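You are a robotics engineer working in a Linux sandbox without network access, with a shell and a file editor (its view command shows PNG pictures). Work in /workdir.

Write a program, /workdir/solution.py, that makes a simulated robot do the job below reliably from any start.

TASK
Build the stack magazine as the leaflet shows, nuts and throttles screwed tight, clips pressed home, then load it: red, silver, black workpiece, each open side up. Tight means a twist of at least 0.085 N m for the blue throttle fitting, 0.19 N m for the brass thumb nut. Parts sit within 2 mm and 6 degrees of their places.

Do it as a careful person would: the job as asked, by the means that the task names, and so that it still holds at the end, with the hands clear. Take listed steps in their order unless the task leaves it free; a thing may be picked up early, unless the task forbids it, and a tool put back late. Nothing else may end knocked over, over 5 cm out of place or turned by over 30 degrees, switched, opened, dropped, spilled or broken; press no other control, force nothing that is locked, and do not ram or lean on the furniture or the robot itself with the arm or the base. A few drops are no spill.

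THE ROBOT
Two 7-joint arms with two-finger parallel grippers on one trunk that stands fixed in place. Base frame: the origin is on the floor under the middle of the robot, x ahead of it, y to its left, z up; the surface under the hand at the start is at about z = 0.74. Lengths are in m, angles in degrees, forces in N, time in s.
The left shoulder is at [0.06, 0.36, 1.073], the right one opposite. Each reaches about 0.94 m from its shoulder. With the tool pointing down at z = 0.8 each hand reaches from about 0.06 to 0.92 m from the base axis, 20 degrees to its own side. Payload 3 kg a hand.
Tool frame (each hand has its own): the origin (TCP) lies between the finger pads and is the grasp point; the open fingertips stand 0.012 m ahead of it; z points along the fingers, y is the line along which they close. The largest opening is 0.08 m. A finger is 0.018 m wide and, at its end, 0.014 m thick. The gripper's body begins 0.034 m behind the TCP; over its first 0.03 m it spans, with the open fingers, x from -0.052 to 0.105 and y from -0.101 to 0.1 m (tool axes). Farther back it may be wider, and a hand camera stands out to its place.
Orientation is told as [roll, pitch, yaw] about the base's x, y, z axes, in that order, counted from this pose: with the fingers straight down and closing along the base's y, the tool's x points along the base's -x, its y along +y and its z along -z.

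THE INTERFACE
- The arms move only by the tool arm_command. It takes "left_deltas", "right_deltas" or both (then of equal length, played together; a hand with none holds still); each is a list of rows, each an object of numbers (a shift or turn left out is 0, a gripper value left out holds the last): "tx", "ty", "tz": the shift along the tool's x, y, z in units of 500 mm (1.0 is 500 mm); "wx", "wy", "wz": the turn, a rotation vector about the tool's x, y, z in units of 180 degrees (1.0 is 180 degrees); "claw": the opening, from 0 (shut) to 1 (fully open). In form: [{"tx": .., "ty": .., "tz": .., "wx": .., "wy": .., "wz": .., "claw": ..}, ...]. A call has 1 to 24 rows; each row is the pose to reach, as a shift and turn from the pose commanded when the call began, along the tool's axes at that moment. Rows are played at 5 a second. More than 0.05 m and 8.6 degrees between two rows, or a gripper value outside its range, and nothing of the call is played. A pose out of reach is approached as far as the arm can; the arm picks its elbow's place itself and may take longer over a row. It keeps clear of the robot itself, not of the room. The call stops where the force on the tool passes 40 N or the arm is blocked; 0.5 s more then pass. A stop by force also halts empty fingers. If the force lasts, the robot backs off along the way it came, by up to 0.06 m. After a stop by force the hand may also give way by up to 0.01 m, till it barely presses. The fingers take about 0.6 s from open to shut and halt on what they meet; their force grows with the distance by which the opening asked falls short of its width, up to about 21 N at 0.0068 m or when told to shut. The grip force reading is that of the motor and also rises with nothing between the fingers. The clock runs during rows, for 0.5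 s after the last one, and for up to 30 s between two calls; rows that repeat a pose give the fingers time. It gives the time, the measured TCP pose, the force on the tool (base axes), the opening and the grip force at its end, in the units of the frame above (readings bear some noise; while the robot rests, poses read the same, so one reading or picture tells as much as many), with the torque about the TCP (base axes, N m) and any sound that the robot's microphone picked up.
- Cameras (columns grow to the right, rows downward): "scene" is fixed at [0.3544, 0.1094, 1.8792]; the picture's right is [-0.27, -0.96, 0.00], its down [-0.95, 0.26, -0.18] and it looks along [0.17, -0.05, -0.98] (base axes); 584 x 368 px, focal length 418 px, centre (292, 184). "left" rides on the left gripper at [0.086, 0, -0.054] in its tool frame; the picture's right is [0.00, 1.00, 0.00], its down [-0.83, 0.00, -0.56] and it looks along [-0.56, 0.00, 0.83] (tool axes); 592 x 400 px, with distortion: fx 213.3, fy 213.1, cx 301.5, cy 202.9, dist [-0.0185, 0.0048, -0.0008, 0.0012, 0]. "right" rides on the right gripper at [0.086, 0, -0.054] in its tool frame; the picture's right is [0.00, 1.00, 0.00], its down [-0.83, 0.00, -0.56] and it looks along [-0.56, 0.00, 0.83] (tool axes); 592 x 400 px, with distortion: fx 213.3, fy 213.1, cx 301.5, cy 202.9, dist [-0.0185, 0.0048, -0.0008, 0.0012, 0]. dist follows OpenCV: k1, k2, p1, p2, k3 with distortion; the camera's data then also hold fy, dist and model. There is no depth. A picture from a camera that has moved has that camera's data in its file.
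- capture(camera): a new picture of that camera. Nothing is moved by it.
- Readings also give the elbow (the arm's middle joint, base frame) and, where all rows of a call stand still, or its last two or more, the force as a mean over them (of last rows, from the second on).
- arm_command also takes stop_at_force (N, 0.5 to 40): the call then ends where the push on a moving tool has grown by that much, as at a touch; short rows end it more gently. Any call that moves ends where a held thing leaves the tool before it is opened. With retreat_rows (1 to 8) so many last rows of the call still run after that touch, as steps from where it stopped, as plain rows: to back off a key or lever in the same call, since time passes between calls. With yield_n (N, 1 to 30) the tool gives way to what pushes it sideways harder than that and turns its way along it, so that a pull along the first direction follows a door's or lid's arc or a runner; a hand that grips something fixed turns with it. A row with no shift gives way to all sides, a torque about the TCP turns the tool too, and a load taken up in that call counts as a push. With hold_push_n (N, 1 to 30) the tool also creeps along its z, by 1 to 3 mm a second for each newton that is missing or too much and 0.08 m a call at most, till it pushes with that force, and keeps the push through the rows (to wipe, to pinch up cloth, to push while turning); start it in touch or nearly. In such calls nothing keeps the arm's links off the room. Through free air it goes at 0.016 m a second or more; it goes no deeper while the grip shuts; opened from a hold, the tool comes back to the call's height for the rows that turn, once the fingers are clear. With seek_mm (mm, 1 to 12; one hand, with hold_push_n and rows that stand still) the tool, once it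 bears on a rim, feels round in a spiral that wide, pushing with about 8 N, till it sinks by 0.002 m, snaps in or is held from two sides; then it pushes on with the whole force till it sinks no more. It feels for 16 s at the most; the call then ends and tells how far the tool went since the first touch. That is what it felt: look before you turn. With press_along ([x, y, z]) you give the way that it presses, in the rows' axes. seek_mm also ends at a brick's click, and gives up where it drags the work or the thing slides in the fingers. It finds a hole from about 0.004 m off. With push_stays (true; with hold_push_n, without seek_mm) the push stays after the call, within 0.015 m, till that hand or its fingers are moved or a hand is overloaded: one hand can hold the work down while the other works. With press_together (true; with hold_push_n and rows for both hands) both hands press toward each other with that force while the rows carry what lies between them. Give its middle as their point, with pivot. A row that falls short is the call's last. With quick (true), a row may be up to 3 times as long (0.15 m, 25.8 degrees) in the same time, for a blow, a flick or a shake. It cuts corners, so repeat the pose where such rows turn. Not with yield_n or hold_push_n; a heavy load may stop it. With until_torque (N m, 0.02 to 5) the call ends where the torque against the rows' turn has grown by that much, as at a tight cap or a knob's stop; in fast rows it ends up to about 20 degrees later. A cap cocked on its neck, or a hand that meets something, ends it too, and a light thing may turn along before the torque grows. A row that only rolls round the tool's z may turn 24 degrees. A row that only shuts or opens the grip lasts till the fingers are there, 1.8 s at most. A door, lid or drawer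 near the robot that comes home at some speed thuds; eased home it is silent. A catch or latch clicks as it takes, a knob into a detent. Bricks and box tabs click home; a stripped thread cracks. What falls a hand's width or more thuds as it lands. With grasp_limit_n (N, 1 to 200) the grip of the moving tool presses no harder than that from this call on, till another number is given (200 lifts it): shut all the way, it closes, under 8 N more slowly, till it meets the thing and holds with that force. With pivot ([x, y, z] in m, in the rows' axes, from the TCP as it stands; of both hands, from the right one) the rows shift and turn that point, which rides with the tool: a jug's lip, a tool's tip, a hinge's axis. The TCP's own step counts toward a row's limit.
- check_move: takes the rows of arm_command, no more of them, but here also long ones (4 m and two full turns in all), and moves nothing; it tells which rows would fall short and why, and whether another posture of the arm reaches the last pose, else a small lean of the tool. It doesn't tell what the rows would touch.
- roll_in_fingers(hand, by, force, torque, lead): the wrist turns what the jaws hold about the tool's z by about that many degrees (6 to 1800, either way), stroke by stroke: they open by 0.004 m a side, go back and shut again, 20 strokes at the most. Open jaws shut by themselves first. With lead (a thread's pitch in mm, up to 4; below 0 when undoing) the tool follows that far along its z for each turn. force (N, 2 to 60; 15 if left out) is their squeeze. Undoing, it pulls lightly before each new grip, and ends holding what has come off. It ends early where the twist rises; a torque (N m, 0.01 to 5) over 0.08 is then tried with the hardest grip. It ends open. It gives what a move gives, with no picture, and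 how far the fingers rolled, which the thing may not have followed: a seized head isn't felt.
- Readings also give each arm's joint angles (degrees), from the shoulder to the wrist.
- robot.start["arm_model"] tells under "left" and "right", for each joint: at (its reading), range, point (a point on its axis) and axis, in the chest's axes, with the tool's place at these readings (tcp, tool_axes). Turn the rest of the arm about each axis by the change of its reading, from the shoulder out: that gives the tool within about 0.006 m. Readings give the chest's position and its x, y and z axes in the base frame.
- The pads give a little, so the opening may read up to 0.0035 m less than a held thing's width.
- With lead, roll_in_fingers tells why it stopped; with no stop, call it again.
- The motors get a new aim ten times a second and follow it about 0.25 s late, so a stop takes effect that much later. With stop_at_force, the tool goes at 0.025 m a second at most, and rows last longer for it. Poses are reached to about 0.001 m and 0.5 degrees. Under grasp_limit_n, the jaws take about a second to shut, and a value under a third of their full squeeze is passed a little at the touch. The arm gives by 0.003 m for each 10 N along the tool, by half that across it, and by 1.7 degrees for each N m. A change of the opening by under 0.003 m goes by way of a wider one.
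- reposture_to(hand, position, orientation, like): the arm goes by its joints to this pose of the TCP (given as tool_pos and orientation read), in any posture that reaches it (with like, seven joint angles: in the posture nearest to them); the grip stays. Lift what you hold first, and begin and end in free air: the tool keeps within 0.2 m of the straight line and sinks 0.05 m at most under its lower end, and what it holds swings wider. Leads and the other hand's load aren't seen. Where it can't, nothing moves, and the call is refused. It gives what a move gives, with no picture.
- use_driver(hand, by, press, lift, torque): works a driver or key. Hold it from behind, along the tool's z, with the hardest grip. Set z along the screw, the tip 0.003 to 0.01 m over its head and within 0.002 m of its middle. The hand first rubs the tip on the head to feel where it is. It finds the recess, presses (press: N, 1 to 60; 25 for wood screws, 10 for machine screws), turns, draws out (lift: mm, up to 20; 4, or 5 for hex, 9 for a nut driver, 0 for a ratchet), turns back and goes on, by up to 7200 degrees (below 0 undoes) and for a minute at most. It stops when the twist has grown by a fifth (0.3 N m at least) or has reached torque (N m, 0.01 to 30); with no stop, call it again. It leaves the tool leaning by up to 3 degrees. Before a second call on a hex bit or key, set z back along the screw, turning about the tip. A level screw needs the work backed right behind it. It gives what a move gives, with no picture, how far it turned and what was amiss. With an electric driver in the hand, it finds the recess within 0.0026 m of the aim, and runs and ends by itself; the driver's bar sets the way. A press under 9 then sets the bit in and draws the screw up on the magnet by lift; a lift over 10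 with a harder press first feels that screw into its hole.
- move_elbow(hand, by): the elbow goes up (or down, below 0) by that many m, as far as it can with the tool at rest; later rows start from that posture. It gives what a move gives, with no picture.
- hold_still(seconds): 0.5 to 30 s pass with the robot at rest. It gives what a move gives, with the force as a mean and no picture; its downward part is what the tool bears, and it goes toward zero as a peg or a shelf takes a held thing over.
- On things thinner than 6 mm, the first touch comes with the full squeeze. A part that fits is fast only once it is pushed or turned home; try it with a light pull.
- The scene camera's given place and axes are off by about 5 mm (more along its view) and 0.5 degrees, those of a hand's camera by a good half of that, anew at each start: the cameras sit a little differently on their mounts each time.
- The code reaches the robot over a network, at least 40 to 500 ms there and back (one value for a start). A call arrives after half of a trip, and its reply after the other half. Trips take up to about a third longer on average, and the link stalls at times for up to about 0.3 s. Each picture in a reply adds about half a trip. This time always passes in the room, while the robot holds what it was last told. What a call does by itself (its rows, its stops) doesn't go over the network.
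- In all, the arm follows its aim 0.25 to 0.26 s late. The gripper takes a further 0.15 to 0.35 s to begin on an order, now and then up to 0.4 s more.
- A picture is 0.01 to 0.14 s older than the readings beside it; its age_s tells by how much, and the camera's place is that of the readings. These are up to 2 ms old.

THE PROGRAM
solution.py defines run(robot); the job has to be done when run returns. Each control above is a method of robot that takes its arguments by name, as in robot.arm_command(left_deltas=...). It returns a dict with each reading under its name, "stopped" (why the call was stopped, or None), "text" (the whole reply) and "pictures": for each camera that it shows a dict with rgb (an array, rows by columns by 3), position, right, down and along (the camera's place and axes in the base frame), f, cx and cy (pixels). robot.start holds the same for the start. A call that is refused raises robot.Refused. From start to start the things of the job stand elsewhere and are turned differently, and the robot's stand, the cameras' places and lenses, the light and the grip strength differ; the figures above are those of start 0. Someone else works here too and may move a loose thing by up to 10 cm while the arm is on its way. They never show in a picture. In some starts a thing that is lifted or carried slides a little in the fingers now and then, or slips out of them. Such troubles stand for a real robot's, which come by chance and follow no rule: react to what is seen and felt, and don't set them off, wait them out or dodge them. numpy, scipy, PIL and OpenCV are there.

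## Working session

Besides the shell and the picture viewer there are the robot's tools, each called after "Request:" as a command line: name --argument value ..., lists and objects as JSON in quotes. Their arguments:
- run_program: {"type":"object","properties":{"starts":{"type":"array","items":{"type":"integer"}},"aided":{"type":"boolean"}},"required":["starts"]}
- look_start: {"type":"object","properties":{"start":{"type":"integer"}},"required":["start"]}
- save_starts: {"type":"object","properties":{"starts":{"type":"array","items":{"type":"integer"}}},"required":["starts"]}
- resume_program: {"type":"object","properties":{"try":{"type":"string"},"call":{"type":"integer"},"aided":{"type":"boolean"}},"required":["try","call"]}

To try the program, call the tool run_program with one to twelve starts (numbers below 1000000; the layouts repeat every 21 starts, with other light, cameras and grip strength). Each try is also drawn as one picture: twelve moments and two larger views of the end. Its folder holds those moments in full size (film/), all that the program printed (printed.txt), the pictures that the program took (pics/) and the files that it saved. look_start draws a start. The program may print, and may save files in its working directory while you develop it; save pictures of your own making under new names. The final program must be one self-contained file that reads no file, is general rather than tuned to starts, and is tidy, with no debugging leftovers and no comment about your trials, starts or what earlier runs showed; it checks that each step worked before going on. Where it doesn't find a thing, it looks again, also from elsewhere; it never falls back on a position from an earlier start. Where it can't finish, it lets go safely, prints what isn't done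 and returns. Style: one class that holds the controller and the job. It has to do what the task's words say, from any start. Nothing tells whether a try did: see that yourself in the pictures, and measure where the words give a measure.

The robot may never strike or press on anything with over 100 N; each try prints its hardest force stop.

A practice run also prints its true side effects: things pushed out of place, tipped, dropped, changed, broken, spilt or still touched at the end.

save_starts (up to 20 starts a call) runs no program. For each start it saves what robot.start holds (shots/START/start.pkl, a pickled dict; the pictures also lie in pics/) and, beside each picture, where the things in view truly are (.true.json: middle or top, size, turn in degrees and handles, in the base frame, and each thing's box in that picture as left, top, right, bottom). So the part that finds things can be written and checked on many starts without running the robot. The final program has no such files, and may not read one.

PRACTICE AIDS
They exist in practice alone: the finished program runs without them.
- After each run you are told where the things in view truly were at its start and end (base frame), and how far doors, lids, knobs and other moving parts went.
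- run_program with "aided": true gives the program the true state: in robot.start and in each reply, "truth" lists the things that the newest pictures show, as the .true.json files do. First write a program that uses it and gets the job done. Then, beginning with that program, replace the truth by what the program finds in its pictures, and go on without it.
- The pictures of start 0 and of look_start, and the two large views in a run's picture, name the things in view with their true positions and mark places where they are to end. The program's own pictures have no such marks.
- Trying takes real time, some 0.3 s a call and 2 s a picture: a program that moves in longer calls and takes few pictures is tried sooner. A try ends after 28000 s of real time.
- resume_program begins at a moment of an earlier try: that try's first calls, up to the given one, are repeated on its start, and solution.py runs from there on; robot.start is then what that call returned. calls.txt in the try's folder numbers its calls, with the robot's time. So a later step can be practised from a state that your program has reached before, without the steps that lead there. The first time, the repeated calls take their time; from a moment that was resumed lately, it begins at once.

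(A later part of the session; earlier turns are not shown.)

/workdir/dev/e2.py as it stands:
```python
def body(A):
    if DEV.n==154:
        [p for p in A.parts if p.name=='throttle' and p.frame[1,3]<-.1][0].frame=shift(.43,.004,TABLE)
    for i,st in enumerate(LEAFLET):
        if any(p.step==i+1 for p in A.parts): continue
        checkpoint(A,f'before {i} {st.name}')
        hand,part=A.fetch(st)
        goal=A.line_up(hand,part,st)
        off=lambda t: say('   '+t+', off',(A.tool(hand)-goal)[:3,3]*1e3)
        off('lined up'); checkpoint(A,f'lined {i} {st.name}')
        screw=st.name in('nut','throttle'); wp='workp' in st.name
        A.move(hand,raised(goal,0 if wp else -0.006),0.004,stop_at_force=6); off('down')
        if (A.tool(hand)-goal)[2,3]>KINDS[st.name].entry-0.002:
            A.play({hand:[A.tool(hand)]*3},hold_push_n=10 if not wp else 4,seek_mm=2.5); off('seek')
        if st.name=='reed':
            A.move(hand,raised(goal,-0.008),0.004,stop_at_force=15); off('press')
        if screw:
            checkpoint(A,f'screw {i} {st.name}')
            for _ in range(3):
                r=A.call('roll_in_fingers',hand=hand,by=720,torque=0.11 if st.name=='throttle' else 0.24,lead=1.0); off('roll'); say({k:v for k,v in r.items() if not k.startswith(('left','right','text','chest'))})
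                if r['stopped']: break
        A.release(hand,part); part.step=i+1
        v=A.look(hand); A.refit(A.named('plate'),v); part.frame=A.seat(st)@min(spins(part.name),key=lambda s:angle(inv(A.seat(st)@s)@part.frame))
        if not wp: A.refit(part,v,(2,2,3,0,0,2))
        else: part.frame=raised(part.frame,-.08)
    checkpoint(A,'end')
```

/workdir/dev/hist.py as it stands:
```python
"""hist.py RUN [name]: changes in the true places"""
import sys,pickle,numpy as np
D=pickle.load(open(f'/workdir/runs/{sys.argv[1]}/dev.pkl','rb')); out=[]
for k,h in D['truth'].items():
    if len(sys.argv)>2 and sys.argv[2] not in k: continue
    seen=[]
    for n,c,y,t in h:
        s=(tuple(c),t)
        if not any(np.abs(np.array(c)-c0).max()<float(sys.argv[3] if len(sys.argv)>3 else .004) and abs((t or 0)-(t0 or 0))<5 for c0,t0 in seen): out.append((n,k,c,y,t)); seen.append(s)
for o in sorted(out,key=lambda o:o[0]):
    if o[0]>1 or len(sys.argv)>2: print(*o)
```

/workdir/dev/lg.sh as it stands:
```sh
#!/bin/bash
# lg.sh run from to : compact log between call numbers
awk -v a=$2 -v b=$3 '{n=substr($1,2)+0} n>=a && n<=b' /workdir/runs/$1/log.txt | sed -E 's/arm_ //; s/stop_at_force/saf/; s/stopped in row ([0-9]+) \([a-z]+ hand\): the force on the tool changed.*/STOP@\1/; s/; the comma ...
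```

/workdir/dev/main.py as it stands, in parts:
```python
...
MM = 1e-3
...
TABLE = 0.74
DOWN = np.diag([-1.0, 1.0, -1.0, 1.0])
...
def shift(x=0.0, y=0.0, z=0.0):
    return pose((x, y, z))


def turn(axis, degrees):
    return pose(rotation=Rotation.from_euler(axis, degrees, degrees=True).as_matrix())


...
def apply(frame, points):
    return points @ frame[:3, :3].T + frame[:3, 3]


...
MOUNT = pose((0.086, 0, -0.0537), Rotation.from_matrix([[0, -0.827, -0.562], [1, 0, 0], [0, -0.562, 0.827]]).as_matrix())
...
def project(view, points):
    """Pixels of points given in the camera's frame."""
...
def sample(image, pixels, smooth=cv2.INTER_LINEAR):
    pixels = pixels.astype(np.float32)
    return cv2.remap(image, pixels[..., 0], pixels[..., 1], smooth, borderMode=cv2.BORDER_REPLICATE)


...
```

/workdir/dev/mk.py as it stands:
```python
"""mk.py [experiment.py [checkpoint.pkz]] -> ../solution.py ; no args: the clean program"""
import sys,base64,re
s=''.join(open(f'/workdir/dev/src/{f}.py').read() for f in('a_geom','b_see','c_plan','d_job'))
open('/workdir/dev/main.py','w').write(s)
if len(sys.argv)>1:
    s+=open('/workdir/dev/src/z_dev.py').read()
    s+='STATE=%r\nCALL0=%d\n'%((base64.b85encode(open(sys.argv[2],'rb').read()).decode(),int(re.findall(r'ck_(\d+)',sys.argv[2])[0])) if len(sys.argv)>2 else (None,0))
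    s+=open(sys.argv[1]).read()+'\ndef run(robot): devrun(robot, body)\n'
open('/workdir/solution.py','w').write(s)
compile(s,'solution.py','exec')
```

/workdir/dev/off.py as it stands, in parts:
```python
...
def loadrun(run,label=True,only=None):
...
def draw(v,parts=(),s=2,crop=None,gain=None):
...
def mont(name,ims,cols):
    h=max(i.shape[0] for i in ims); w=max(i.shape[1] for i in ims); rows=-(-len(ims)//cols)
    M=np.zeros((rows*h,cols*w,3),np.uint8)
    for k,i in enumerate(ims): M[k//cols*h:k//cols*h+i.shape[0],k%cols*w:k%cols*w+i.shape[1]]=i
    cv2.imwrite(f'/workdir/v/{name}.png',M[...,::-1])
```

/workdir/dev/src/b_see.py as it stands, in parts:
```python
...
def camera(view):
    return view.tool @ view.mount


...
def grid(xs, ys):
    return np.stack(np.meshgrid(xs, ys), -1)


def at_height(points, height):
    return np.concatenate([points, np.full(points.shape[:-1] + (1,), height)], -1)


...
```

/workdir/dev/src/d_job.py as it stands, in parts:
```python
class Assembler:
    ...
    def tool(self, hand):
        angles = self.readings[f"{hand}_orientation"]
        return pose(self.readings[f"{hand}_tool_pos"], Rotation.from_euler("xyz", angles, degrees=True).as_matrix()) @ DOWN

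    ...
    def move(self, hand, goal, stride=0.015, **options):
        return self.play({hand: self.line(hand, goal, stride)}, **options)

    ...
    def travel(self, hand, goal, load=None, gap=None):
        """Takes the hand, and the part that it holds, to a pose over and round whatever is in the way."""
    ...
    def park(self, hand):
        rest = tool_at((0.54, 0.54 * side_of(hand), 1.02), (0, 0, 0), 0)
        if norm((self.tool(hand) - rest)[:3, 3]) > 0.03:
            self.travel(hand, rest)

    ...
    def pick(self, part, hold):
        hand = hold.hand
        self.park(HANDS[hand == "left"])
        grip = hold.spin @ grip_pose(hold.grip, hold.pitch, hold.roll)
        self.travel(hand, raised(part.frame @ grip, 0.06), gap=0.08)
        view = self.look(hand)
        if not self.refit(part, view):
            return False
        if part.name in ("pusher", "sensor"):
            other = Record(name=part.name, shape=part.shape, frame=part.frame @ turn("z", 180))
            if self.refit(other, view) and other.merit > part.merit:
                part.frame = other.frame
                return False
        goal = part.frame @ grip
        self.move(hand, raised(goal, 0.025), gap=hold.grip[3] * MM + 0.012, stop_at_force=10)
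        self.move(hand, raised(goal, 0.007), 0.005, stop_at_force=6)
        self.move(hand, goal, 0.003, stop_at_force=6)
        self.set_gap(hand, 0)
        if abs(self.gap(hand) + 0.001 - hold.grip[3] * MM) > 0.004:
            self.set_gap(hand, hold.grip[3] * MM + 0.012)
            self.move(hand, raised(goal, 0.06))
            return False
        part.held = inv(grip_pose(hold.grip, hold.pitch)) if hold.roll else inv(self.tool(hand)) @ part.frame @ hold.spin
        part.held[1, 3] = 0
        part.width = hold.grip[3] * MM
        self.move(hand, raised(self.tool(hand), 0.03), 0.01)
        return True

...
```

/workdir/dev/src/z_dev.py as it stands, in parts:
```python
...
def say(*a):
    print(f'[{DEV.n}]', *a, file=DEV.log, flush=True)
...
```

```bash
cd /workdir; dev/lg.sh 011_start1 154 200 250
```

```text
[154] == checkpoint before 5 throttle call 154
[155] 299s r 7 at [539.4 -540. 1021. ] [-0.2 0. 0.3] F [0.2,0.1,0.3] M [0.0,-0.01,0.0] gap 80.0 0.1 | q [-28,-3,8,130,0,53,-21]
[156] 303s l 16 gap: 80.0 at [429.9 4.9 826.4] [0. 0.2 -164.9] F [-1.3,0.0,0.2] M [-0.01,-0.02,0.02] gap 79.9 0.1 | q [149,-65,-105,128,-78,64,-74]
[157] 308s l 24 at [570. 275.7 987.3] [0. -0.1 -12.7] F [0.0,-0.2,-0.1] M [0.02,-0.02,0.02] gap 79.9 0.0 | q [104,-42,-88,128,-48,64,30]
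[158] 310s l 5 at [581.2 298.7 1001.1] [0. -0.2 -0.1] F [-0.5,1.4,0.5] M [0.04,0.02,0.01] gap 79.9 0.1 | q 
[159] 313s repo l 0 hand: left,position: [0.58,0.3,1.0],orientation: [0,0,0],like: [7,10,0,115,0,55,7] at [580.2 300.6 999.9] [0. -0.2 -0.1] F [-0.4,-0.7,0.1] M [-0.01,0.01,0.02] gap 79.9 0.0 | q 
[160] 319s l 24 gap: 80.0 at [441. 25.1 840.3] [-0.2 -0.1 -152.3] F [-0.2,0.6,0.4] M [-0.01,0.01,-0.02] gap 79.9 0.0 | q [25,18,15,136,-10,28,-104]
[161] 320s l 5 gap: 80.0 at [430.2 2.5 828.2] [0. -0.1 -165.1] F [-0.1,0.2,0.4] M [-0.02,0.01,-0.03] gap 79.9 0.2 | q 
[162] fit throttle sup 0.71 agr 0.55 moved [-0.42 0.27 0. 0. -0. 0. ] at [429.58 4.27 740. ] 0.0
[163] 322s l 3 saf: 10,gap: 27.5 at [428.4 5.4 793.1] [-0.1 -0.1 -165. ] F [0.0,-0.7,0.3] M [0.0,-0.04,-0.01] gap 27.9 0.1 | q 
[164] 324s l 4 saf: 6 at [430.4 3.8 776. ] [-0.1 -0.1 -165. ] F [-0.1,0.3,0.4] M [0.01,-0.02,-0.01] gap 27.9 0.1 | q 
[165] 325s l 3 saf: 6 at [429.6 3.6 768. ] [-0.1 -0.1 -165. ] F [-0.2,-1.2,0.2] M [0.01,0.06,-0.02] gap 27.9 0.0 | q 
[166] 326s l 1 gap: 0.0 at [429.6 3.7 768. ] [0.4 0. -165. ] F [-0.2,0.2,0.8] M [-0.04,-0.01,0.04] gap 16.3 39.1 | q 
[167] 327s l 3 at [428.5 4.8 798.1] [0. 0. -165.] F [0.4,1.2,0.1] M [0.0,0.03,-0.01] gap 16.3 39.1 | q 
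[168] 332s l 22 at [672.2 194.4 830.3] [0.5 -0.3 -61. ] F [0.1,-0.3,-1.2] M [0.0,0.01,0.04] gap 16.3 38.8 | q [23,34,-8,108,7,37,-50]
[169] fit throttle held sup 0.66 agr 0.49 moved [-0.3 -0.15 -0.5 -0.07 -0.22 0. ] at [672.46 194.31 802.66] -61.0
[169] fit cylinder sup 0.65 agr 0.92 moved [-0.07 0.17 -0.03 0. 0. 0.13] at [671.93 150.81 760.43] -90.8
[170] 334s l 3 at [672.5 194.9 818.3] [0.5 0.2 -60.5] F [0.4,0.2,-0.4] M [-0.01,0.02,0.01] gap 16.3 39.0 | q 
[171] 335s l 3 at [672.1 195.3 812.7] [0. 0.2 -61.1] F [-0.4,-0.5,-0.1] M [-0.02,0.01,0.01] gap 16.3 39.2 | q 
[171] lined up,off [-0.31 0.37 8.77]
[171] == checkpoint lined 5 throttle call 171
[172] 337s l 4 saf: 6 at [672.2 194.8 806. ] [0.5 0.1 -60.5] F [0.5,0.1,-0.1] M [0.0,0.01,0.0] gap 16.3 38.9 STOP@4
[172] down,off [-0.21 -0.13 2.07]
[172] == checkpoint screw 5 throttle call 172
[173] 386s roll l 0 hand: left,by: 720,torque: 0.11,lead: 1.0 at [671.9 195.1 804.3] [0.3 0.4 -61.4] F [0.3,0.3,-0.7] M [0.03,-0.01,0.0] gap 27.1 0.1 fingers rolled: 720.0 strokes: 6 | q [9,37,6,107,-7,36,-41]
[173] roll,off [-0.51 0.17 0.37]
[173] stopped: None,time: 385.8,fingers rolled: 720.0,strokes: 6,truth: [name: feeder base plate,centre: [0.67,0.041,0.771],size: [0.36,0.096,0.061],yaw: -91.0,tilt: 0,foot_top_z: [0.74,0.801],name: gold guide rail,centre: [0.699,-0.039,0.767],size: 
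[174] 415s roll l 0 hand: left,by: 720,torque: 0.11,lead: 1.0 at [672.1 194.7 803.9] [-0.7 0.2 176.4] F [-0.8,0.0,0.0] M [0.03,0.01,0.04] gap 27.7 0.2 fingers rolled: 314.0 strokes: 4 stopped: the twist at the wrist rose to the torque asked for | q [
[174] roll,off [-0.31 -0.23 -0.03]
[174] stopped: the twist at the wrist rose to the torque asked for,time: 415.0,fingers rolled: 314.0,strokes: 4,truth: [name: feeder base plate,centre: [0.67,0.041,0.771],size: [0.36,0.096,0.061],yaw: -91.0,tilt: 0,foot_top_z: [0.74,0.801],name: gold
[175] 416s l 1 gap: 23.5 at [672. 194.7 803.9] [-0.7 0.2 176.4] F [-0.1,-0.1,0.0] M [-0.02,0.05,0.05] gap 23.8 0.1 | q 
[176] 417s l 4 at [672.5 194.8 833.4] [-0.7 0.2 176.5] F [-0.2,0.0,-0.1] M [0.0,0.02,0.02] gap 23.8 0.1 | q 
[177] 418s l 3 gap: 80.0 at [672.2 194.8 863.8] [-0.7 0.2 176.4] F [0.0,0.0,0.9] M [0.01,0.02,-0.01] gap 80.3 0.1 | q 
[178] fit plate sup 0.74 agr 0.98 moved [-0.42 -0.24 -0. 0. -0. 0.18] at [669.86 40.8 740. ] -90.7
[178] fit throttle sup 0.70 agr 0.83 moved [0.04 0.01 -0.18 0. -0. 0. ] at [672.49 194.8 776.25] 179.2
[178] == checkpoint before 6 throttle call 178
[179] 424s l 20 gap: 80.0 at [589.1 -78.8 828.9] [0. 10.2 -89.9] F [0.1,-0.3,0.7] M [-0.04,0.02,-0.01] gap 80.3 0.0 | q [28,47,16,86,-23,58,-35]
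[180] fit throttle sup 0.71 agr 0.57 moved [0.15 -0.3 -0. 0. 0. 0. ] at [587.74 -78.89 740. ] -0.0
[181] 426s l 3 saf: 10,gap: 27.5 at [587.5 -78.2 794.9] [0.2 9.7 -89.9] F [0.1,-0.2,-0.3] M [0.01,0.0,-0.03] gap 27.4 0.1 | q 
[182] 428s l 4 saf: 6 at [586.7 -79. 775.3] [-0.1 10.2 -89.9] F [-0.4,-0.2,-1.6] M [-0.01,-0.03,0.02] gap 27.4 0.2 | q 
[183] 429s l 3 saf: 6 at [588.3 -79. 769.4] [-0.1 10.2 -89.9] F [0.8,0.4,-0.5] M [0.01,0.01,-0.01] gap 27.4 0.1 | q 
[184] 430s l 1 gap: 0.0 at [588.3 -79. 769.5] [-0.1 10.2 -89.9] F [0.3,0.0,0.6] M [-0.02,0.01,0.0] gap 16.2 38.8 | q 
[185] 431s l 3 at [588.1 -78.9 800. ] [-0.1 10.2 -89.9] F [0.0,0.3,0.6] M [0.03,-0.02,-0.02] gap 16.2 38.5 | q 
[186] 435s l 14 at [672.3 106.9 831. ] [-0.1 9.9 -60.9] F [-0.4,-0.1,0.2] M [-0.02,0.01,0.01] gap 16.2 39.2 | q [15,42,10,92,-16,55,-28]
[187] fit throttle held sup 0.68 agr 0.88 moved [-0.13 0.1 -0.11 0.18 0.04 0.03] at [672.33 106.96 801.48] -61.0
[187] fit cylinder sup 0.69 agr 0.99 moved [0.11 -0.43 -0.15 0. 0. 0.03] at [671.49 150.7 760.28] -90.8
[188] 436s l 3 at [670.4 105.8 820.9] [-0.1 9.9 -60.9] F [-0.3,0.1,0.3] M [0.01,-0.03,-0.05] gap 16.2 38.7 | q 
[189] 438s l 4 at [672.2 106.7 815.2] [0. 10.4 -60.4] F [-0.1,0.0,0.3] M [0.0,-0.01,-0.01] gap 16.2 39.1 | q 
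[189] lined up,off [1.34 -0.01 9.51]
[189] == checkpoint lined 6 throttle call 189
[190] 439s l 4 saf: 6 at [670.6 106.6 807.7] [0. 10.4 -60.4] F [-0.3,0.0,-0.1] M [-0.06,-0.02,-0.02] gap 16.2 39.9 STOP@4
[190] down,off [-0.26 -0.11 2.01]
[190] == checkpoint screw 6 throttle call 190
[191] 484s roll l 0 hand: left,by: 720,torque: 0.11,lead: 1.0 at [671.3 105.4 811.4] [-0.4 -10.4 118.9] F [0.1,0.2,-1.1] M [-0.03,0.0,-0.01] gap 27.1 0.0 fingers rolled: 720.0 strokes: 5 | q [-6,52,38,90,-41,61,-194]
[191] roll,off [0.44 -1.31 5.71]
[191] stopped: None,time: 483.6,fingers rolled: 720.0,strokes: 5,truth: [name: feeder base plate,centre: [0.67,0.041,0.771],size: [0.36,0.096,0.061],yaw: -91.0,tilt: 0,foot_top_z: [0.74,0.801],name: gold guide rail,centre: [0.698,-0.039,0.767],size: 
[192] 520s roll l 0 hand: left,by: 720,torque: 0.11,lead: 1.0 at [671.4 105.4 812.2] [-9.9 0. -153.7] F [0.0,0.2,0.1] M [-0.01,0.02,-0.02] gap 24.5 0.1 fingers rolled: 313.0 strokes: 4 stopped: the twist at the wrist rose to the torque asked for | q 
[192] roll,off [0.54 -1.31 6.51]
[192] stopped: the twist at the wrist rose to the torque asked for,time: 520.5,fingers rolled: 313.0,strokes: 4,truth: [name: feeder base plate,centre: [0.67,0.041,0.771],size: [0.36,0.096,0.061],yaw: -91.0,tilt: 0,foot_top_z: [0.74,0.801],name: gold
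[193] 522s l 1 gap: 23.5 at [671.4 105.4 812.3] [-9.9 0. -153.7] F [-0.3,0.1,0.1] M [-0.02,-0.02,0.03] gap 23.3 0.0 | q 
[194] 523s l 4 at [670.8 105.6 842.2] [-9.9 0. -153.7] F [0.5,0.4,-0.8] M [0.01,-0.04,-0.01] gap 23.3 0.1 | q 
[195] 524s l 3 gap: 80.0 at [671.3 104.6 871.6] [-9.8 0.1 -153.7] F [-0.2,0.0,-1.2] M [0.0,0.02,0.0] gap 80.0 0.1 | q 
[196] fit plate sup 0.71 agr 0.95 moved [0.15 -0.01 -0. 0. -0. 0.05] at [669.85 40.65 740. ] -90.6
[196] fit throttle sup 0.70 agr 0.83 moved [-0.22 -0.26 -0.19 -0. 0. -0. ] at [670.98 107.03 776.09] -150.8
[196] == checkpoint before 7 pin call 196
[197] 531s l 24 gap: 80.0 at [751. 136. 839.7] [-0.7 9.7 7.9] F [-0.1,-0.9,-0.3] M [0.02,0.03,0.0] gap 80.0 0.0 | q [16,53,0,70,5,66,22]
[198] 532s l 5 gap: 80.0 at [754.6 137.9 832.3] [0.3 9.9 15.3] F [0.7,-0.1,0.1] M [0.01,-0.02,0.01] gap 80.0 0.0 | q 
[199] fit pin sup 0.71 agr 0.79 moved [-0.13 -0.15 -0. 0. -0. 0. ] at [754.91 136.7 740. ] -0.0
[200] 535s l 3 saf: 10,gap: 25.6 at [755. 136.8 797.4] [-0.3 10.3 14.6] F [0.1,1.1,0.6] M [0.05,-0.02,0.0] gap 25.6 0.0 | q 
```

```bash
cd /workdir; dev/lg.sh 011_start1 201 240 200 | grep -v "^\[2[0-9]*\] stopped" | sed -E 's/ M \[[^]]*\]//' | head -70
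```

```text
[201] 536s l 4 saf: 6 at [755.8 136.9 779.6] [0.3 10. 15.2] F [0.0,0.4,0.1] gap 25.6 0.1 | q 
[202] 537s l 3 saf: 6 at [754.2 136.3 771.8] [-0.2 9.9 15.2] F [0.2,0.2,-0.8] gap 25.6 0.0 | q 
[203] 538s l 1 gap: 0.0 at [754.6 136.3 771.9] [-0.2 9.9 15.2] F [0.3,0.7,0.3] gap 12.6 39.2 | q 
[204] 540s l 3 at [754.6 136.1 802. ] [-0.2 9.9 15.2] F [-0.8,1.0,0.9] gap 12.6 39.0 | q 
[205] 545s l 23 at [669.3 69.5 827.8] [-0.1 9.9 -90.8] F [-0.3,-0.2,0.1] gap 12.6 39.3 | q [17,43,12,92,-22,52,-50]
[206] fit pin held sup 0.71 agr 0.78 moved [-0.23 0.06 -0.39 -0.21 0.72 -0.04] at [669.43 69.4 796.06] -91.0
[206] fit cylinder sup 0.75 agr 0.98 moved [-0.06 -0.34 0.01 -0. 0. 0.01] at [671.15 150.76 760.29] -90.7
[207] 547s l 4 at [670.8 68.8 815.3] [-0.4 9.2 -90.8] F [0.5,-0.4,-0.1] gap 12.6 39.2 | q 
[208] 548s l 4 at [669.6 69.8 808.5] [-0.3 9.2 -90.3] F [-0.2,-0.9,0.0] gap 12.6 39.0 | q 
[208] lined up,off [-0.54 0.34 19.76]
[208] == checkpoint lined 7 pin call 208
[209] 550s l 7 saf: 6 at [670.4 69.3 789.8] [-0.3 9.2 -90.3] F [0.2,-0.2,-0.2] gap 12.6 38.6 STOP@7
[209] down,off [0.26 -0.16 1.06]
[210] 551s l 1 gap: 21.6 at [669.9 69.5 789.5] [-0.6 9.1 -90.7] F [-0.9,-0.3,0.8] gap 21.5 0.0 | q 
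[211] 553s l 4 at [670.2 69.4 819. ] [-0.6 9.1 -90.7] F [-0.4,0.2,-0.1] gap 21.5 0.1 | q 
[212] 554s l 2 gap: 80.0 at [670.2 69.5 848.9] [-0.6 9.1 -90.7] F [0.6,-0.3,-0.3] gap 79.8 0.1 | q 
[213] fit plate sup 0.61 agr 0.93 moved [-0.34 -0. -0. 0. -0. 0.03] at [669.85 40.99 740. ] -90.6
[213] fit pin sup 0.74 agr 0.94 moved [0.17 0.39 -0.22 -0. -0. -0. ] at [670.48 68.6 756.98] -90.7
[213] == checkpoint before 8 sensor call 213
[214] 558s l 15 gap: 80.0 at [494.6 321.6 821.9] [-0.3 -9.8 -121.5] F [-0.6,-0.6,-0.7] gap 79.8 0.1 | q [-27,15,28,146,3,26,-123]
[215] fit sensor sup 0.80 agr 0.79 moved [-0.14 0.82 0. 0. -0. -0.15] at [495.79 322.13 740. ] -122.0
[215] fit sensor sup 0.84 agr 0.85 moved [0.02 -0.01 0. -0. 0. 0.05] at [495.8 322.14 740. ] 58.0
[216] 564s l 24 gap: 80.0 at [495.5 322.9 821.3] [2. -7.8 41.3] F [0.7,-0.2,0.3] gap 79.8 0.0 | q [22,12,-17,151,-14,14,61]
[217] 566s l 5 gap: 80.0 at [495.6 324.1 821.5] [0. -9.9 57.8] F [-0.1,0.2,0.4] gap 79.8 0.0 | q 
[218] fit sensor sup 0.69 agr 0.65 moved [0.12 0.18 0. -0. -0. 0.17] at [495.71 322.34 740. ] 58.2
[218] fit sensor sup 0.81 agr 0.96 moved [-0. 0. 0. 0. 0. 0.] at [495.71 322.34 740. ] -121.8
[219] 572s l 24 gap: 80.0 at [496. 322.4 822. ] [-1.9 -8. -105.2] F [-0.7,-0.3,0.3] gap 79.8 0.2 | q [-24,14,26,147,3,24,-106]
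[220] 573s l 5 gap: 80.0 at [495.9 321.9 821.7] [0.3 -10.3 -122. ] F [0.0,0.4,-0.6] gap 79.8 0.0 | q 
[221] fit sensor sup 0.80 agr 0.81 moved [0.14 0.09 0. -0. -0. 0.1 ] at [495.71 322.18 740. ] -121.7
[221] fit sensor sup 0.85 agr 0.85 moved [0.02 -0. 0. 0. 0. -0.03] at [495.73 322.19 740. ] 58.3
[222] 579s l 24 gap: 80.0 at [495.5 321.3 821.3] [2.6 -7.7 41.1] F [0.0,0.1,-0.4] gap 79.8 0.1 | q [22,12,-17,150,-16,15,62]
[223] 581s l 5 gap: 80.0 at [496. 321.6 821.3] [0.2 -10.2 58.1] F [0.4,-0.4,-0.3] gap 79.8 0.0 | q 
[224] fit sensor sup 0.66 agr 0.64 moved [-0.2 0.23 0. -0. -0. 0.18] at [495.42 322.15 740. ] 58.4
[224] fit sensor sup 0.77 agr 0.95 moved [0.01 -0. 0. 0. 0. 0. ] at [495.42 322.14 740. ] -121.6
[225] 587s l 24 gap: 80.0 at [495.2 322.3 821.7] [-2.3 -8. -104.4] F [0.3,0.1,0.5] gap 79.8 0.1 | q [-24,14,26,147,3,25,-105]
[226] 588s l 5 gap: 80.0 at [495.1 322.1 821.2] [0.2 -9.9 -121.2] F [0.5,-0.3,-0.1] gap 79.8 0.1 | q 
[227] fit sensor sup 0.75 agr 0.81 moved [-0.13 0.27 -0. -0. -0. 0.05] at [495.72 322.11 740. ] -121.5
[227] fit sensor sup 0.80 agr 0.86 moved [0.05 -0. -0. 0. 0. 0. ] at [495.74 322.15 740. ] 58.5
[228] 594s l 24 gap: 80.0 at [495.7 322.1 821. ] [2.3 -8. 41.5] F [-0.9,-0.6,-0.7] gap 79.8 0.1 | q [22,12,-17,151,-16,14,63]
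[229] 596s l 5 gap: 80.0 at [495.7 322. 821. ] [0.3 -10.1 58.1] F [0.1,-0.6,0.8] gap 79.8 0.1 | q 
[230] fit sensor sup 0.70 agr 0.65 moved [-0.28 0.19 0. -0. -0. -0.35] at [495.44 322.01 740. ] 58.2
[230] fit sensor sup 0.81 agr 0.96 moved [0.01 0. 0. 0. 0. -0.01] at [495.43 322. 740. ] -121.9
[230] Traceback (most recent call last):
[230] end 595.9 236
```

```bash
cd /workdir; export OMP_NUM_THREADS=1 OPENBLAS_NUM_THREADS=1; cat > dev/t1.py <<'E'
exec(open('/workdir/dev/off.py').read())
D,V=loadrun('011_start1',only=[215,218])
ims=[]
for v in V:
    F=[f for n,nm,f0,f in D['fits'] if n==v.n]
    c=project(v,apply(inv(camera(v)),F[0][:3,3][None]+[0,0,.012]))[0].astype(int); cr=(c[0]-45,c[1]-45,c[0]+45,c[1]+45)
    ims+=[draw(v,[],5,cr)]+[draw(v,[('sensor',f)],5,cr) for f in F]
mont('a',ims,3)
E
python3 dev/t1.py
```

```text
(no output)
```

View /workdir/v/a.png

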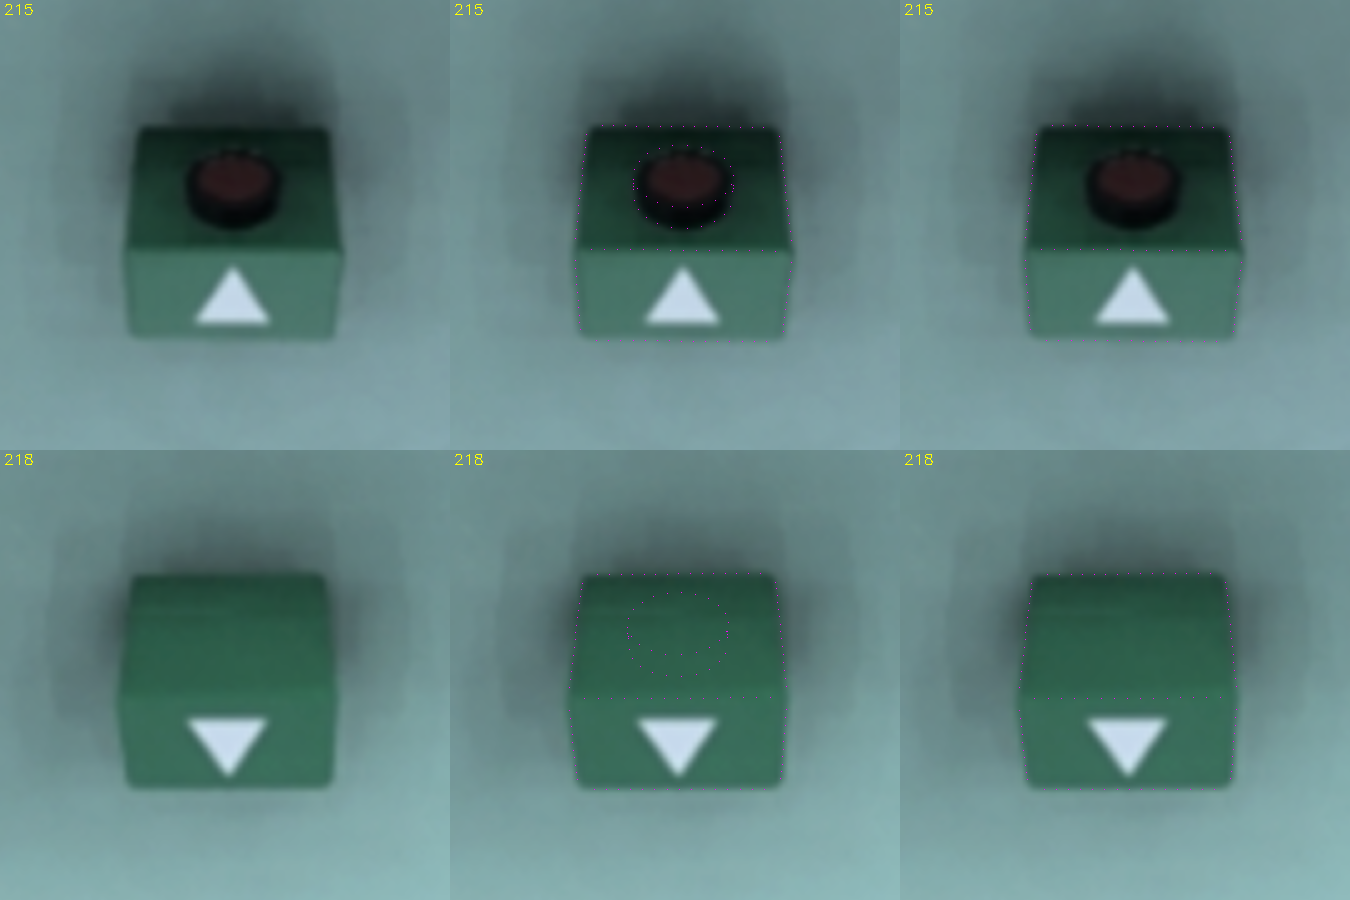

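```bash
cd /workdir; python3 - <<'E'
p='dev/src/d_job.py'; s=open(p).read()
s=s.replace('''        if part.name in ("pusher", "sensor"):
            other =''','''        if part.name == "sensor" and arrow_skew(part, view) > 0:
            part.frame = part.frame @ turn("z", 180)
            return False
        if part.name == "pusher":
            other =''')
open(p,'w').write(s)
p='dev/src/b_see.py'; s=open(p).read()
s+='''

def arrow_skew(sensor, view):
    """Above zero if the white arrow on the sensor's top tapers toward the sensor's +x, below zero if toward its -x."""
    ticks = np.linspace(-0.0065, 0.0065, 40)
    face = apply(inv(camera(view)) @ sensor.frame, at_height(grid(ticks, ticks), 0.0243))
    red = sample(view.image, project(view, face))[..., 0]
    widths = np.sum(red > (np.median(red) + red.max()) / 2, 0) + 1e-9
    return np.average((ticks - np.average(ticks, weights=widths)) ** 3, weights=widths) / MM ** 3
'''
open(p,'w').write(s)
E
cat > dev/t1.py <<'E'
exec(open('/workdir/dev/off.py').read())
D,V=loadrun('011_start1',only=[215,218,221,224])
for v in V:
    print([arrow_skew(Record(frame=f),v) for n,nm,f0,f in D['fits'] if n==v.n])
E
python3 dev/t1.py; sed -i 's/lead=1.0/lead=0.8/; s/ if not k.startswith((.left.,.right.,.text.,.chest.))/ if not k.startswith(("left","right","text","chest","truth"))/' dev/e2.py; python3 dev/mk.py dev/e2.py runs/011_start1/ck_213.pkz; tail -3 runs/011_start1/calls.txt
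```

```text
[np.float64(-5.278228126892858), np.float64(5.215423126782439)]
[np.float64(5.870146256423727), np.float64(-5.870146256423722)]
[np.float64(-5.256466018763794), np.float64(5.316337649761325)]
[np.float64(5.1821089935236015), np.float64(-5.155032892683819)]
228 594.4 s arm_command
229 595.9 s arm_command
230 596.0 s capture
```

Request:
resume_program --try "011_start1" --call 213 --aided true

```text
start 1: the program ran to its end; ended at 1112 s after 172 calls; force stops 0; side effects: none; picture: runs/012_start1/film.png
truly, at the start (base frame, m): feeder base plate middle [0.67, 0.041, 0.771], turned -91.0 degrees; gold guide rail middle [0.883, 0.305, 0.753], turned -11.0 degrees; gold guide rail middle [0.439, 0.279, 0.753], turned -101.0 degrees; white pusher middle [0.649, 0.369, 0.751], turned 24.0 degrees; orange link pin middle [0.755, 0.137, 0.756], turned -103.0 degrees; red end stop middle [0.744, 0.319, 0.756], turned 130.0 degrees; blue tube bridge middle [0.72, -0.25, 0.75], turned -90.0 degrees; clear magazine tube middle [0.598, -0.197, 0.775], turned 1.0 degrees; red workpiece middle [0.721, -0.402, 0.752], turned 114.0 degrees; silver workpiece middle [0.443, -0.259, 0.752], turned 83.0 degrees; black workpiece middle [0.571, -0.133, 0.752], turned -178.0 degrees; push cylinder middle [0.561, 0.34, 0.751], turned -93.0 degrees; blue throttle fitting middle [0.588, -0.079, 0.757], turned -112.0 degrees; blue throttle fitting middle [0.43, 0.004, 0.757], turned -101.0 degrees; black reed switch middle [0.485, 0.0, 0.772], turned -88.0 degrees; black reed switch middle [0.487, -0.046, 0.772], turned -88.0 degrees
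truly, at the end (base frame, m): feeder base plate middle [0.669, 0.041, 0.771], turned -91.0 degrees; gold guide rail middle [0.697, -0.039, 0.767], turned -91.0 degrees; gold guide rail middle [0.638, -0.038, 0.767], turned -91.0 degrees; white pusher middle [0.669, 0.031, 0.765], turned -91.0 degrees; orange link pin middle [0.67, 0.069, 0.774], turned 151.0 degrees; red end stop middle [0.666, -0.125, 0.77], turned 89.0 degrees; blue tube bridge middle [0.668, -0.039, 0.791], turned -91.0 degrees; clear magazine tube middle [0.668, -0.039, 0.824], turned 14.0 degrees; red workpiece middle [0.668, -0.038, 0.766], turned -172.0 degrees; silver workpiece middle [0.49, -0.212, 0.752], turned 85.0 degrees; black workpiece middle [0.668, -0.039, 0.791], turned -134.0 degrees; push cylinder middle [0.67, 0.133, 0.771], turned -91.0 degrees; blue throttle fitting middle [0.67, 0.107, 0.793], turned -77.0 degrees; blue throttle fitting middle [0.671, 0.195, 0.793], turned 9.0 degrees; black reed switch middle [0.67, 0.131, 0.779], turned -92.0 degrees; black reed switch middle [0.671, 0.171, 0.779], turned -91.0 degrees
```

```bash
cd /workdir
dev/lg.sh 012_start1 214 400 220 | sed -E 's/ M \[[^]]*\]//; s/ \| q.*//' | grep -E "off|fit|==|heard|seek|roll|STOP|gap: 0.0|stopped|left the|slid" | cut -c1-200 | head -120
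```

```text
[215] fit sensor sup 0.80 agr 0.78 moved [-0.1 0.71 -0. -0. -0. 0.07] at [495.67 322.15 740. ] -121.8
[219] 564s l 1 gap: 0.0 at [496.5 320.8 760.5] [0. -10. -121.5] F [0.2,0.5,0.3] gap 24.9 39.1
[222] fit sensor held sup 0.73 agr 0.68 moved [-0.14 0.13 -0.51 0.08 1.45 0.14] at [666.03 -121.58 805.87] -91.6
[222] fit stop sup 0.75 agr 0.85 moved [1.04 -0.52 0.06 -0. -0. 0.52] at [667.48 -124.53 753.22] -90.7
[224] lined up,off [-0.24 -0.29 9.91]
[224] == checkpoint lined 8 sensor call 224
[225] 574s l 4 saf: 6 at [667.3 -124.7 798.5] [0.1 -11.3 -90.1] F [-1.0,1.1,0.8] gap 24.9 38.3 heard: snap STOP@4
[225] down,off [-0.04 0.51 1.31]
[229] fit plate sup 0.51 agr 0.88 moved [-0.34 -0.53 -0. 0. 0. 0.13] at [669.32 41.34 740. ] -90.5
[229] fit sensor sup 0.86 agr 0.78 moved [-0.98 -0.15 1.2 0. 0. 0.24] at [667.34 -123.54 778.42] -90.4
[229] == checkpoint before 9 reed call 229
[231] fit reed sup 0.82 agr 0.85 moved [0.21 1.08 0. 0. 0. 0.7 ] at [486.67 -46.01 761. ] -87.9
[235] 588s l 1 gap: 0.0 at [485.9 -45.8 782.9] [-0.2 0.2 -87.8] F [0.2,-0.3,1.4] gap 23.7 38.5
[238] fit reed held sup 0.60 agr 0.54 moved [-0.4 0.03 -0.53 -0.18 1.75 0.14] at [672.32 171.39 799.25] -90.9
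[238] fit cylinder sup 0.61 agr 0.97 moved [-0.05 0.1 0.08 -0. 0. 0.07] at [671.26 150.81 760.37] -90.7
[240] lined up,off [-0.14 0.26 15.98]
[240] == checkpoint lined 9 reed call 240
[241] 597s l 6 saf: 6 at [671. 171.6 789.8] [-0.4 -1.3 -90.7] F [-2.0,-1.0,0.3] gap 23.7 39.6 heard: snap STOP@6
[241] down,off [-0.54 0.16 1.08]
[242] 598s l 3 saf: 15 at [671.2 171.5 789.8] [-0.7 -1.2 -90.2] F [-4.2,-0.9,0.7] gap 23.7 38.8 STOP@3
[242] press,off [-0.34 0.06 1.08]
[246] fit plate sup 0.62 agr 0.97 moved [0.53 0.62 -0. 0. -0. -0.21] at [669.93 40.8 740. ] -90.7
[246] fit reed sup 0.83 agr 0.68 moved [-0.35 -0.06 0.74 0. 0. 0.01] at [671.43 171.16 768.11] -90.7
[246] == checkpoint before 10 reed call 246
[248] fit reed sup 0.76 agr 0.82 moved [0.38 1.15 0. -0. 0. 3.02] at [485.59 -0.19 761. ] -85.5
[252] 612s l 1 gap: 0.0 at [485.3 0.8 781.6] [0.1 0.3 -85.3] F [0.3,-1.1,0.2] gap 23.5 38.5
[255] fit reed held sup 0.52 agr 0.59 moved [-0.42 0.17 -0.61 -0.12 1.42 -0.26] at [670.86 132.17 800.66] -90.5
[255] fit cylinder sup 0.64 agr 0.98 moved [0.06 0.03 0.08 -0. 0. -0.06] at [671.28 150.75 760.45] -90.7
[257] lined up,off [-0.04 0.33 16.27]
[257] == checkpoint lined 10 reed call 257
[258] 622s l 6 saf: 6 at [671.3 132.3 788.3] [0.2 -1.1 -91.2] F [0.0,-0.7,-2.7] gap 23.5 38.5 heard: snap STOP@6
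[258] down,off [0.46 0.13 0.87]
[259] 623s l 3 saf: 15 at [671.3 132.3 788.3] [0.1 -0.9 -91.4] F [-0.5,0.6,0.5] gap 23.5 39.3 STOP@3
[259] press,off [0.46 0.13 0.87]
[263] fit plate sup 0.68 agr 0.97 moved [-0.19 0.01 -0. 0. -0. -0.01] at [669.94 41. 740. ] -90.7
[263] fit reed sup 0.71 agr 0.85 moved [-0.45 0.05 0.81 0. 0. -0.23] at [671.09 131.2 768.26] -91.0
[263] == checkpoint before 11 bridge call 263
[267] fit bridge sup 0.72 agr 0.96 moved [0.3 -0.18 -0. -0. -0. 0.02] at [720.23 -250.15 740. ] 90.0
[271] 645s r 1 gap: 0.0 at [719.8 -249.8 760.9] [-0.1 0. 120. ] F [-0.2,0.9,0.3] gap 56.9 38.5
[274] fit bridge held sup 0.70 agr 0.94 moved [-0.36 0.33 -0.16 -0.03 -0.23 0.02] at [670.35 -38.75 820.83] 89.3
[274] fit plate sup 0.82 agr 0.92 moved [0.14 0.35 0. -0. -0. -0.02] at [670.29 40.85 740. ] -90.7
[276] lined up,off [0.13 -0.34 23.06]
[276] == checkpoint lined 11 bridge call 276
[277] 654s r 8 saf: 6 at [669.6 -38.4 801.8] [-0.1 0.5 119.3] F [-0.5,0.0,0.0] gap 56.9 38.6 STOP@8
[277] down,off [0.13 0.46 0.06]
[281] fit plate sup 0.74 agr 0.90 moved [0.14 0.09 0. -0. -0. -0. ] at [670.38 40.71 740. ] -90.7
[281] fit bridge sup 0.73 agr 0.96 moved [0.75 -0.22 -0.15 -0. -0. -0.08] at [669.61 -38.54 780.85] 89.2
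[281] == checkpoint before 12 nut call 281
[283] fit nut sup 0.92 agr 0.86 moved [-0.04 0.83 0. 0. -0. -0. ] at [805.24 -327.89 740. ] 0.0
[287] 670s r 1 gap: 0.0 at [805.7 -327.8 762.4] [-0.4 -0.3 45. ] F [-0.3,-0.4,0.9] gap 23.9 39.0
[290] fit nut held sup 0.78 agr 0.94 moved [0.11 0.23 -0.02 -0.22 -0.4 0.02] at [640.09 -1.72 822.46] 119.3
[290] fit plate sup 0.70 agr 0.84 moved [-0.18 -0.38 -0. -0. 0. -0.14] at [670. 40.9 740. ] -90.9
[292] lined up,off [-0.4 0.09 15.92]
[292] == checkpoint lined 12 nut call 292
[293] 680s r 6 saf: 6 at [639.1 0.1 817.3] [-0.6 0.2 119.2] F [1.4,0.5,-0.8] gap 23.9 38.5 STOP@4
[293] down,off [-0.6 0.29 5.92]
[293] == checkpoint screw 12 nut call 293
[294] 722s roll r 0 hand: right,by: 720,torque: 0.24,lead: 0.8 at [639.7 -0.6 816.3] [0.2 -0.5 -61.1] F [0.4,0.1,-1.0] gap 38.4 0.1 fingers rolled: 720.0 strokes: 5
[294] roll,off [-0. -0.41 4.92]
[294] stopped: None,time: 722.0,fingers rolled: 720.0,strokes: 5,pictures: 
[295] 773s roll r 0 hand: right,by: 720,torque: 0.24,lead: 0.8 at [639.7 -1.1 814.9] [-0.2 -0.6 -61.7] F [0.8,1.2,0.0] gap 38.2 0.0 fingers rolled: 720.0 strokes: 5
[295] roll,off [-0. -0.91 3.52]
[295] stopped: None,time: 773.0,fingers rolled: 720.0,strokes: 5,pictures: 
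[296] 824s roll r 0 hand: right,by: 720,torque: 0.24,lead: 0.8 at [639.6 -0.8 813.4] [-0.6 -0.6 -62.3] F [0.4,0.2,-0.3] gap 38.1 0.0 fingers rolled: 720.0 strokes: 5
[296] roll,off [-0.1 -0.61 2.02]
[296] stopped: None,time: 823.9,fingers rolled: 720.0,strokes: 5,pictures: 
[300] fit plate sup 0.61 agr 0.91 moved [-0.65 0.09 -0. -0. -0. 0.26] at [670.1 41.55 740. ] -90.6
[300] fit nut sup 0.86 agr 0.85 moved [-0.46 -0.26 1.05 0. -0. 0. ] at [639.71 0.14 790.05] -60.6
[300] == checkpoint before 13 nut call 300
[302] fit nut sup 0.87 agr 0.87 moved [-0.07 0.6 0. 0. -0. 0. ] at [573.76 -272.21 740. ] 0.0
[306] 840s r 1 gap: 0.0 at [573.5 -273.6 763.1] [-0.1 -10.2 60. ] F [0.1,0.8,0.1] gap 24.0 39.2
[309] fit nut held sup 0.76 agr 0.67 moved [-0.16 0.18 -0.23 -0.15 -0.36 -0.02] at [698.61 -76.17 820.55] 119.4
[309] fit plate sup 0.51 agr 0.83 moved [-0.5 -1.03 0. -0. 0. 0.19] at [669.07 42.07 740. ] -90.4
[311] lined up,off [0.42 -0.37 15.65]
[311] == checkpoint lined 13 nut call 311
[312] 850s r 6 saf: 6 at [698.5 -77.7 822.6] [-0.3 -9.7 119.5] F [0.3,0.7,-0.3] gap 24.0 38.9 STOP@3
[312] down,off [-0.08 -0.37 10.75]
[313] 855s r 3 hold_push_n: 10,seek_mm: 2.5 at [698. -78.5 818.1] [-0.3 -9.7 119.3] F [1.8,0.3,-1.1] gap 24.0 39.3 went [-0.0006,-0.0007,-0.0044] stopped in row 3 (right hand): it sank and bears agai
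[313] seek,off [-0.58 -1.17 6.25]
[313] == checkpoint screw 13 nut call 313
[314] 898s roll r 0 hand: right,by: 720,torque: 0.24,lead: 0.8 at [697.3 -79.2 816.3] [1.3 9.6 -60.8] F [-0.1,0.3,0.0] gap 38.0 0.0 fingers rolled: 720.0 strokes: 5
[314] roll,off [-1.28 -1.87 4.45]
[314] stopped: None,time: 898.3,fingers rolled: 720.0,strokes: 5,pictures: 
[315] 951s roll r 0 hand: right,by: 720,torque: 0.24,lead: 0.8 at [697.2 -79.3 814.9] [1.3 9.6 -60.8] F [-0.9,-0.1,0.1] gap 38.0 0.1 fingers rolled: 720.0 strokes: 5
[315] roll,off [-1.38 -1.97 3.05]
[315] stopped: None,time: 950.7,fingers rolled: 720.0,strokes: 5,pictures: 
[316] 1002s roll r 0 hand: right,by: 720,torque: 0.24,lead: 0.8 at [696.4 -80. 814.6] [2.3 9.4 -61.6] F [-0.3,0.1,0.1] gap 38.0 0.1 fingers rolled: 720.0 strokes: 5
[316] roll,off [-2.18 -2.67 2.75]
[316] stopped: None,time: 1002.0,fingers rolled: 720.0,strokes: 5,pictures: 
[320] fit plate sup 0.40 agr 0.73 moved [0.73 0.31 0. 0. 0. 0.68] at [669.38 41.33 740. ] -89.7
[320] fit nut sup 0.90 agr 0.86 moved [-0.31 -2.8 -0.26 0. -0. -0. ] at [696.86 -77.67 788.74] -59.7
[320] == checkpoint before 14 tube call 320
[322] fit tube sup 0.63 agr 0.92 moved [-0.02 0.18 0. 0. 0. 0. ] at [597.51 -197.2 740. ] -0.0
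[326] 1018s r 1 gap: 0.0 at [597.9 -197.5 797.3] [0.2 -0.4 60.2] F [0.1,-0.3,-0.1] gap 49.4 38.7
[329] fit tube held sup 0.66 agr 0.84 moved [0.6 0.09 -0.49 0.03 0.1 0.01] at [670.12 -38.62 822.51] 73.9
[329] fit bridge sup 0.69 agr 0.91 moved [-0.26 1.32 -0.08 -0. -0. -0.14] at [668.28 -38.78 780.76] 89.1
[331] lined up,off [-0.01 -0.26 15.82]
[331] == checkpoint lined 14 tube call 331
[332] 1027s r 6 saf: 6 at [668.3 -38.5 856.8] [0. -0.3 74.6] F [-0.5,-0.2,-0.5] gap 49.4 38.9 STOP@4
[332] down,off [-0.41 -0.16 11.52]
[333] 1030s r 3 hold_push_n: 10,seek_mm: 2.5 at [668.2 -38.5 846.6] [0.1 -0.3 74.1] F [0.2,0.2,0.3] gap 49.4 38.9 went [-0.0003,0.0002,-0.0104] stopped in row 3 (right hand): it sank and bears again,o
[333] seek,off [-0.51 -0.16 1.32]
[337] fit plate sup 0.75 agr 0.84 moved [0.75 -0.16 0. -0. 0. -1.26] at [669.23 40.58 740. ] -91.0
[337] fit tube sup 0.66 agr 0.58 moved [-0.24 0.1 1.24 -0. 0. 0. ] at [668.12 -38.98 789.7 ] 74.1
[337] == checkpoint before 15 red workpiece call 337
[339] fit red workpiece sup 0.73 agr 1.00 moved [-0.21 1.12 -0. -0. -0. 0. ] at [720.75 -402.1 740. ] 0.0
[343] 1046s r 1 gap: 0.0 at [721.1 -401.7 766.2] [0.1 -0.2 0. ] F [0.2,0.2,-1.0] gap 38.9 38.7
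[346] fit red workpiece held sup 0.64 agr 1.00 moved [-1.07 0.08 -0.07 -0.52 0.11 -0.01] at [669.65 -38.18 879.6 ] 73.6
[346] fit tube sup 0.74 agr 0.47 moved [0.08 0.2 0.06 -0. 0. -0. ] at [667.95 -38.85 789.76] 74.1
[348] lined up,off [-0.27 -0.32 15.61]
[348] == checkpoint lined 15 red workpiece call 348
[349] down,off [-0.27 0.88 0.31]
[350] 1058s r 1 gap: 47.6 at [667.6 -38.6 874.1] [-0.4 -0.4 74.1] F [0.6,0.6,0.8] gap 47.9 0.1 heard: thud
[353] fit plate sup 0.75 agr 0.82 moved [0.15 -0.1 -0. -0. 0. -0.03] at [669.12 40.44 740. ] -91.0
[353] == checkpoint before 16 silver workpiece call 353
[355] fit silver workpiece sup 0.55 agr 0.72 moved [0.38 0.7 -0. -0. 0. -0. ] at [442.76 -258.67 740. ] -0.0
[359] 1071s r 1 gap: 0.0 at [443.4 -258.6 765.3] [-0.1 0. 60.4] F [0.7,0.3,0.3] gap 39.3 38.8
[361] 1076s r 16 at [605.1 -100. 902.7] [0.4 0.1 70.5] F [0.6,1.5,-1.0] gap 0.0 30.5 heard: thud stopped in row 12 (right hand): the held thing left the tool
[362] fit silver workpiece held sup 0.08 agr 0.31 moved [-0.06 -0.03 0.23 0.09 -0.65 -0. ] at [604.98 -100.34 876.64] 70.1
[362] fit tube sup 0.50 agr 0.76 moved [0.46 -0.25 0.02 -0. 0. 0. ] at [668.31 -38.47 789.78] 74.1
```

```bash
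cd /workdir; ls runs/012_start1/ck_* | tail -3; python3 dev/hist.py 012_start1 silver; cat > dev/e3.py <<'E'
def body(A):
    h='left'; A.park('right')
    for pitch in (35,50,65,80,-20,-35,-50):
        T=shift(.62 if pitch>0 else .62,.40,.87)@turn('z',180 if pitch>0 else 0)@turn('y',pitch)@DOWN
        if pitch>0: T=shift(.62,.36,.87)@turn('z',-110)@turn('y',pitch)@DOWN
        A.travel(h,T,gap=0.02); say('camera z',(A.tool(h)@MOUNT)[2,3],A.tool(h)[:3,2])
        A.move(h,shift(z=-.125)@T,0.006,stop_at_force=4)
        say('PITCH',pitch,'tcp over table',(A.tool(h)[2,3]-TABLE)*1e3)
        A.move(h,T)
E
python3 dev/mk.py dev/e3.py runs/012_start1/ck_385.pkz
```

```text
runs/012_start1/ck_369.pkz
runs/012_start1/ck_380.pkz
runs/012_start1/ck_385.pkz
214 silver workpiece [0.443, -0.259, 0.752] 83.0 0
360 silver workpiece [0.442, -0.258, 0.783] 83.0 0
361 silver workpiece [0.49, -0.212, 0.752] 85.0 0
```

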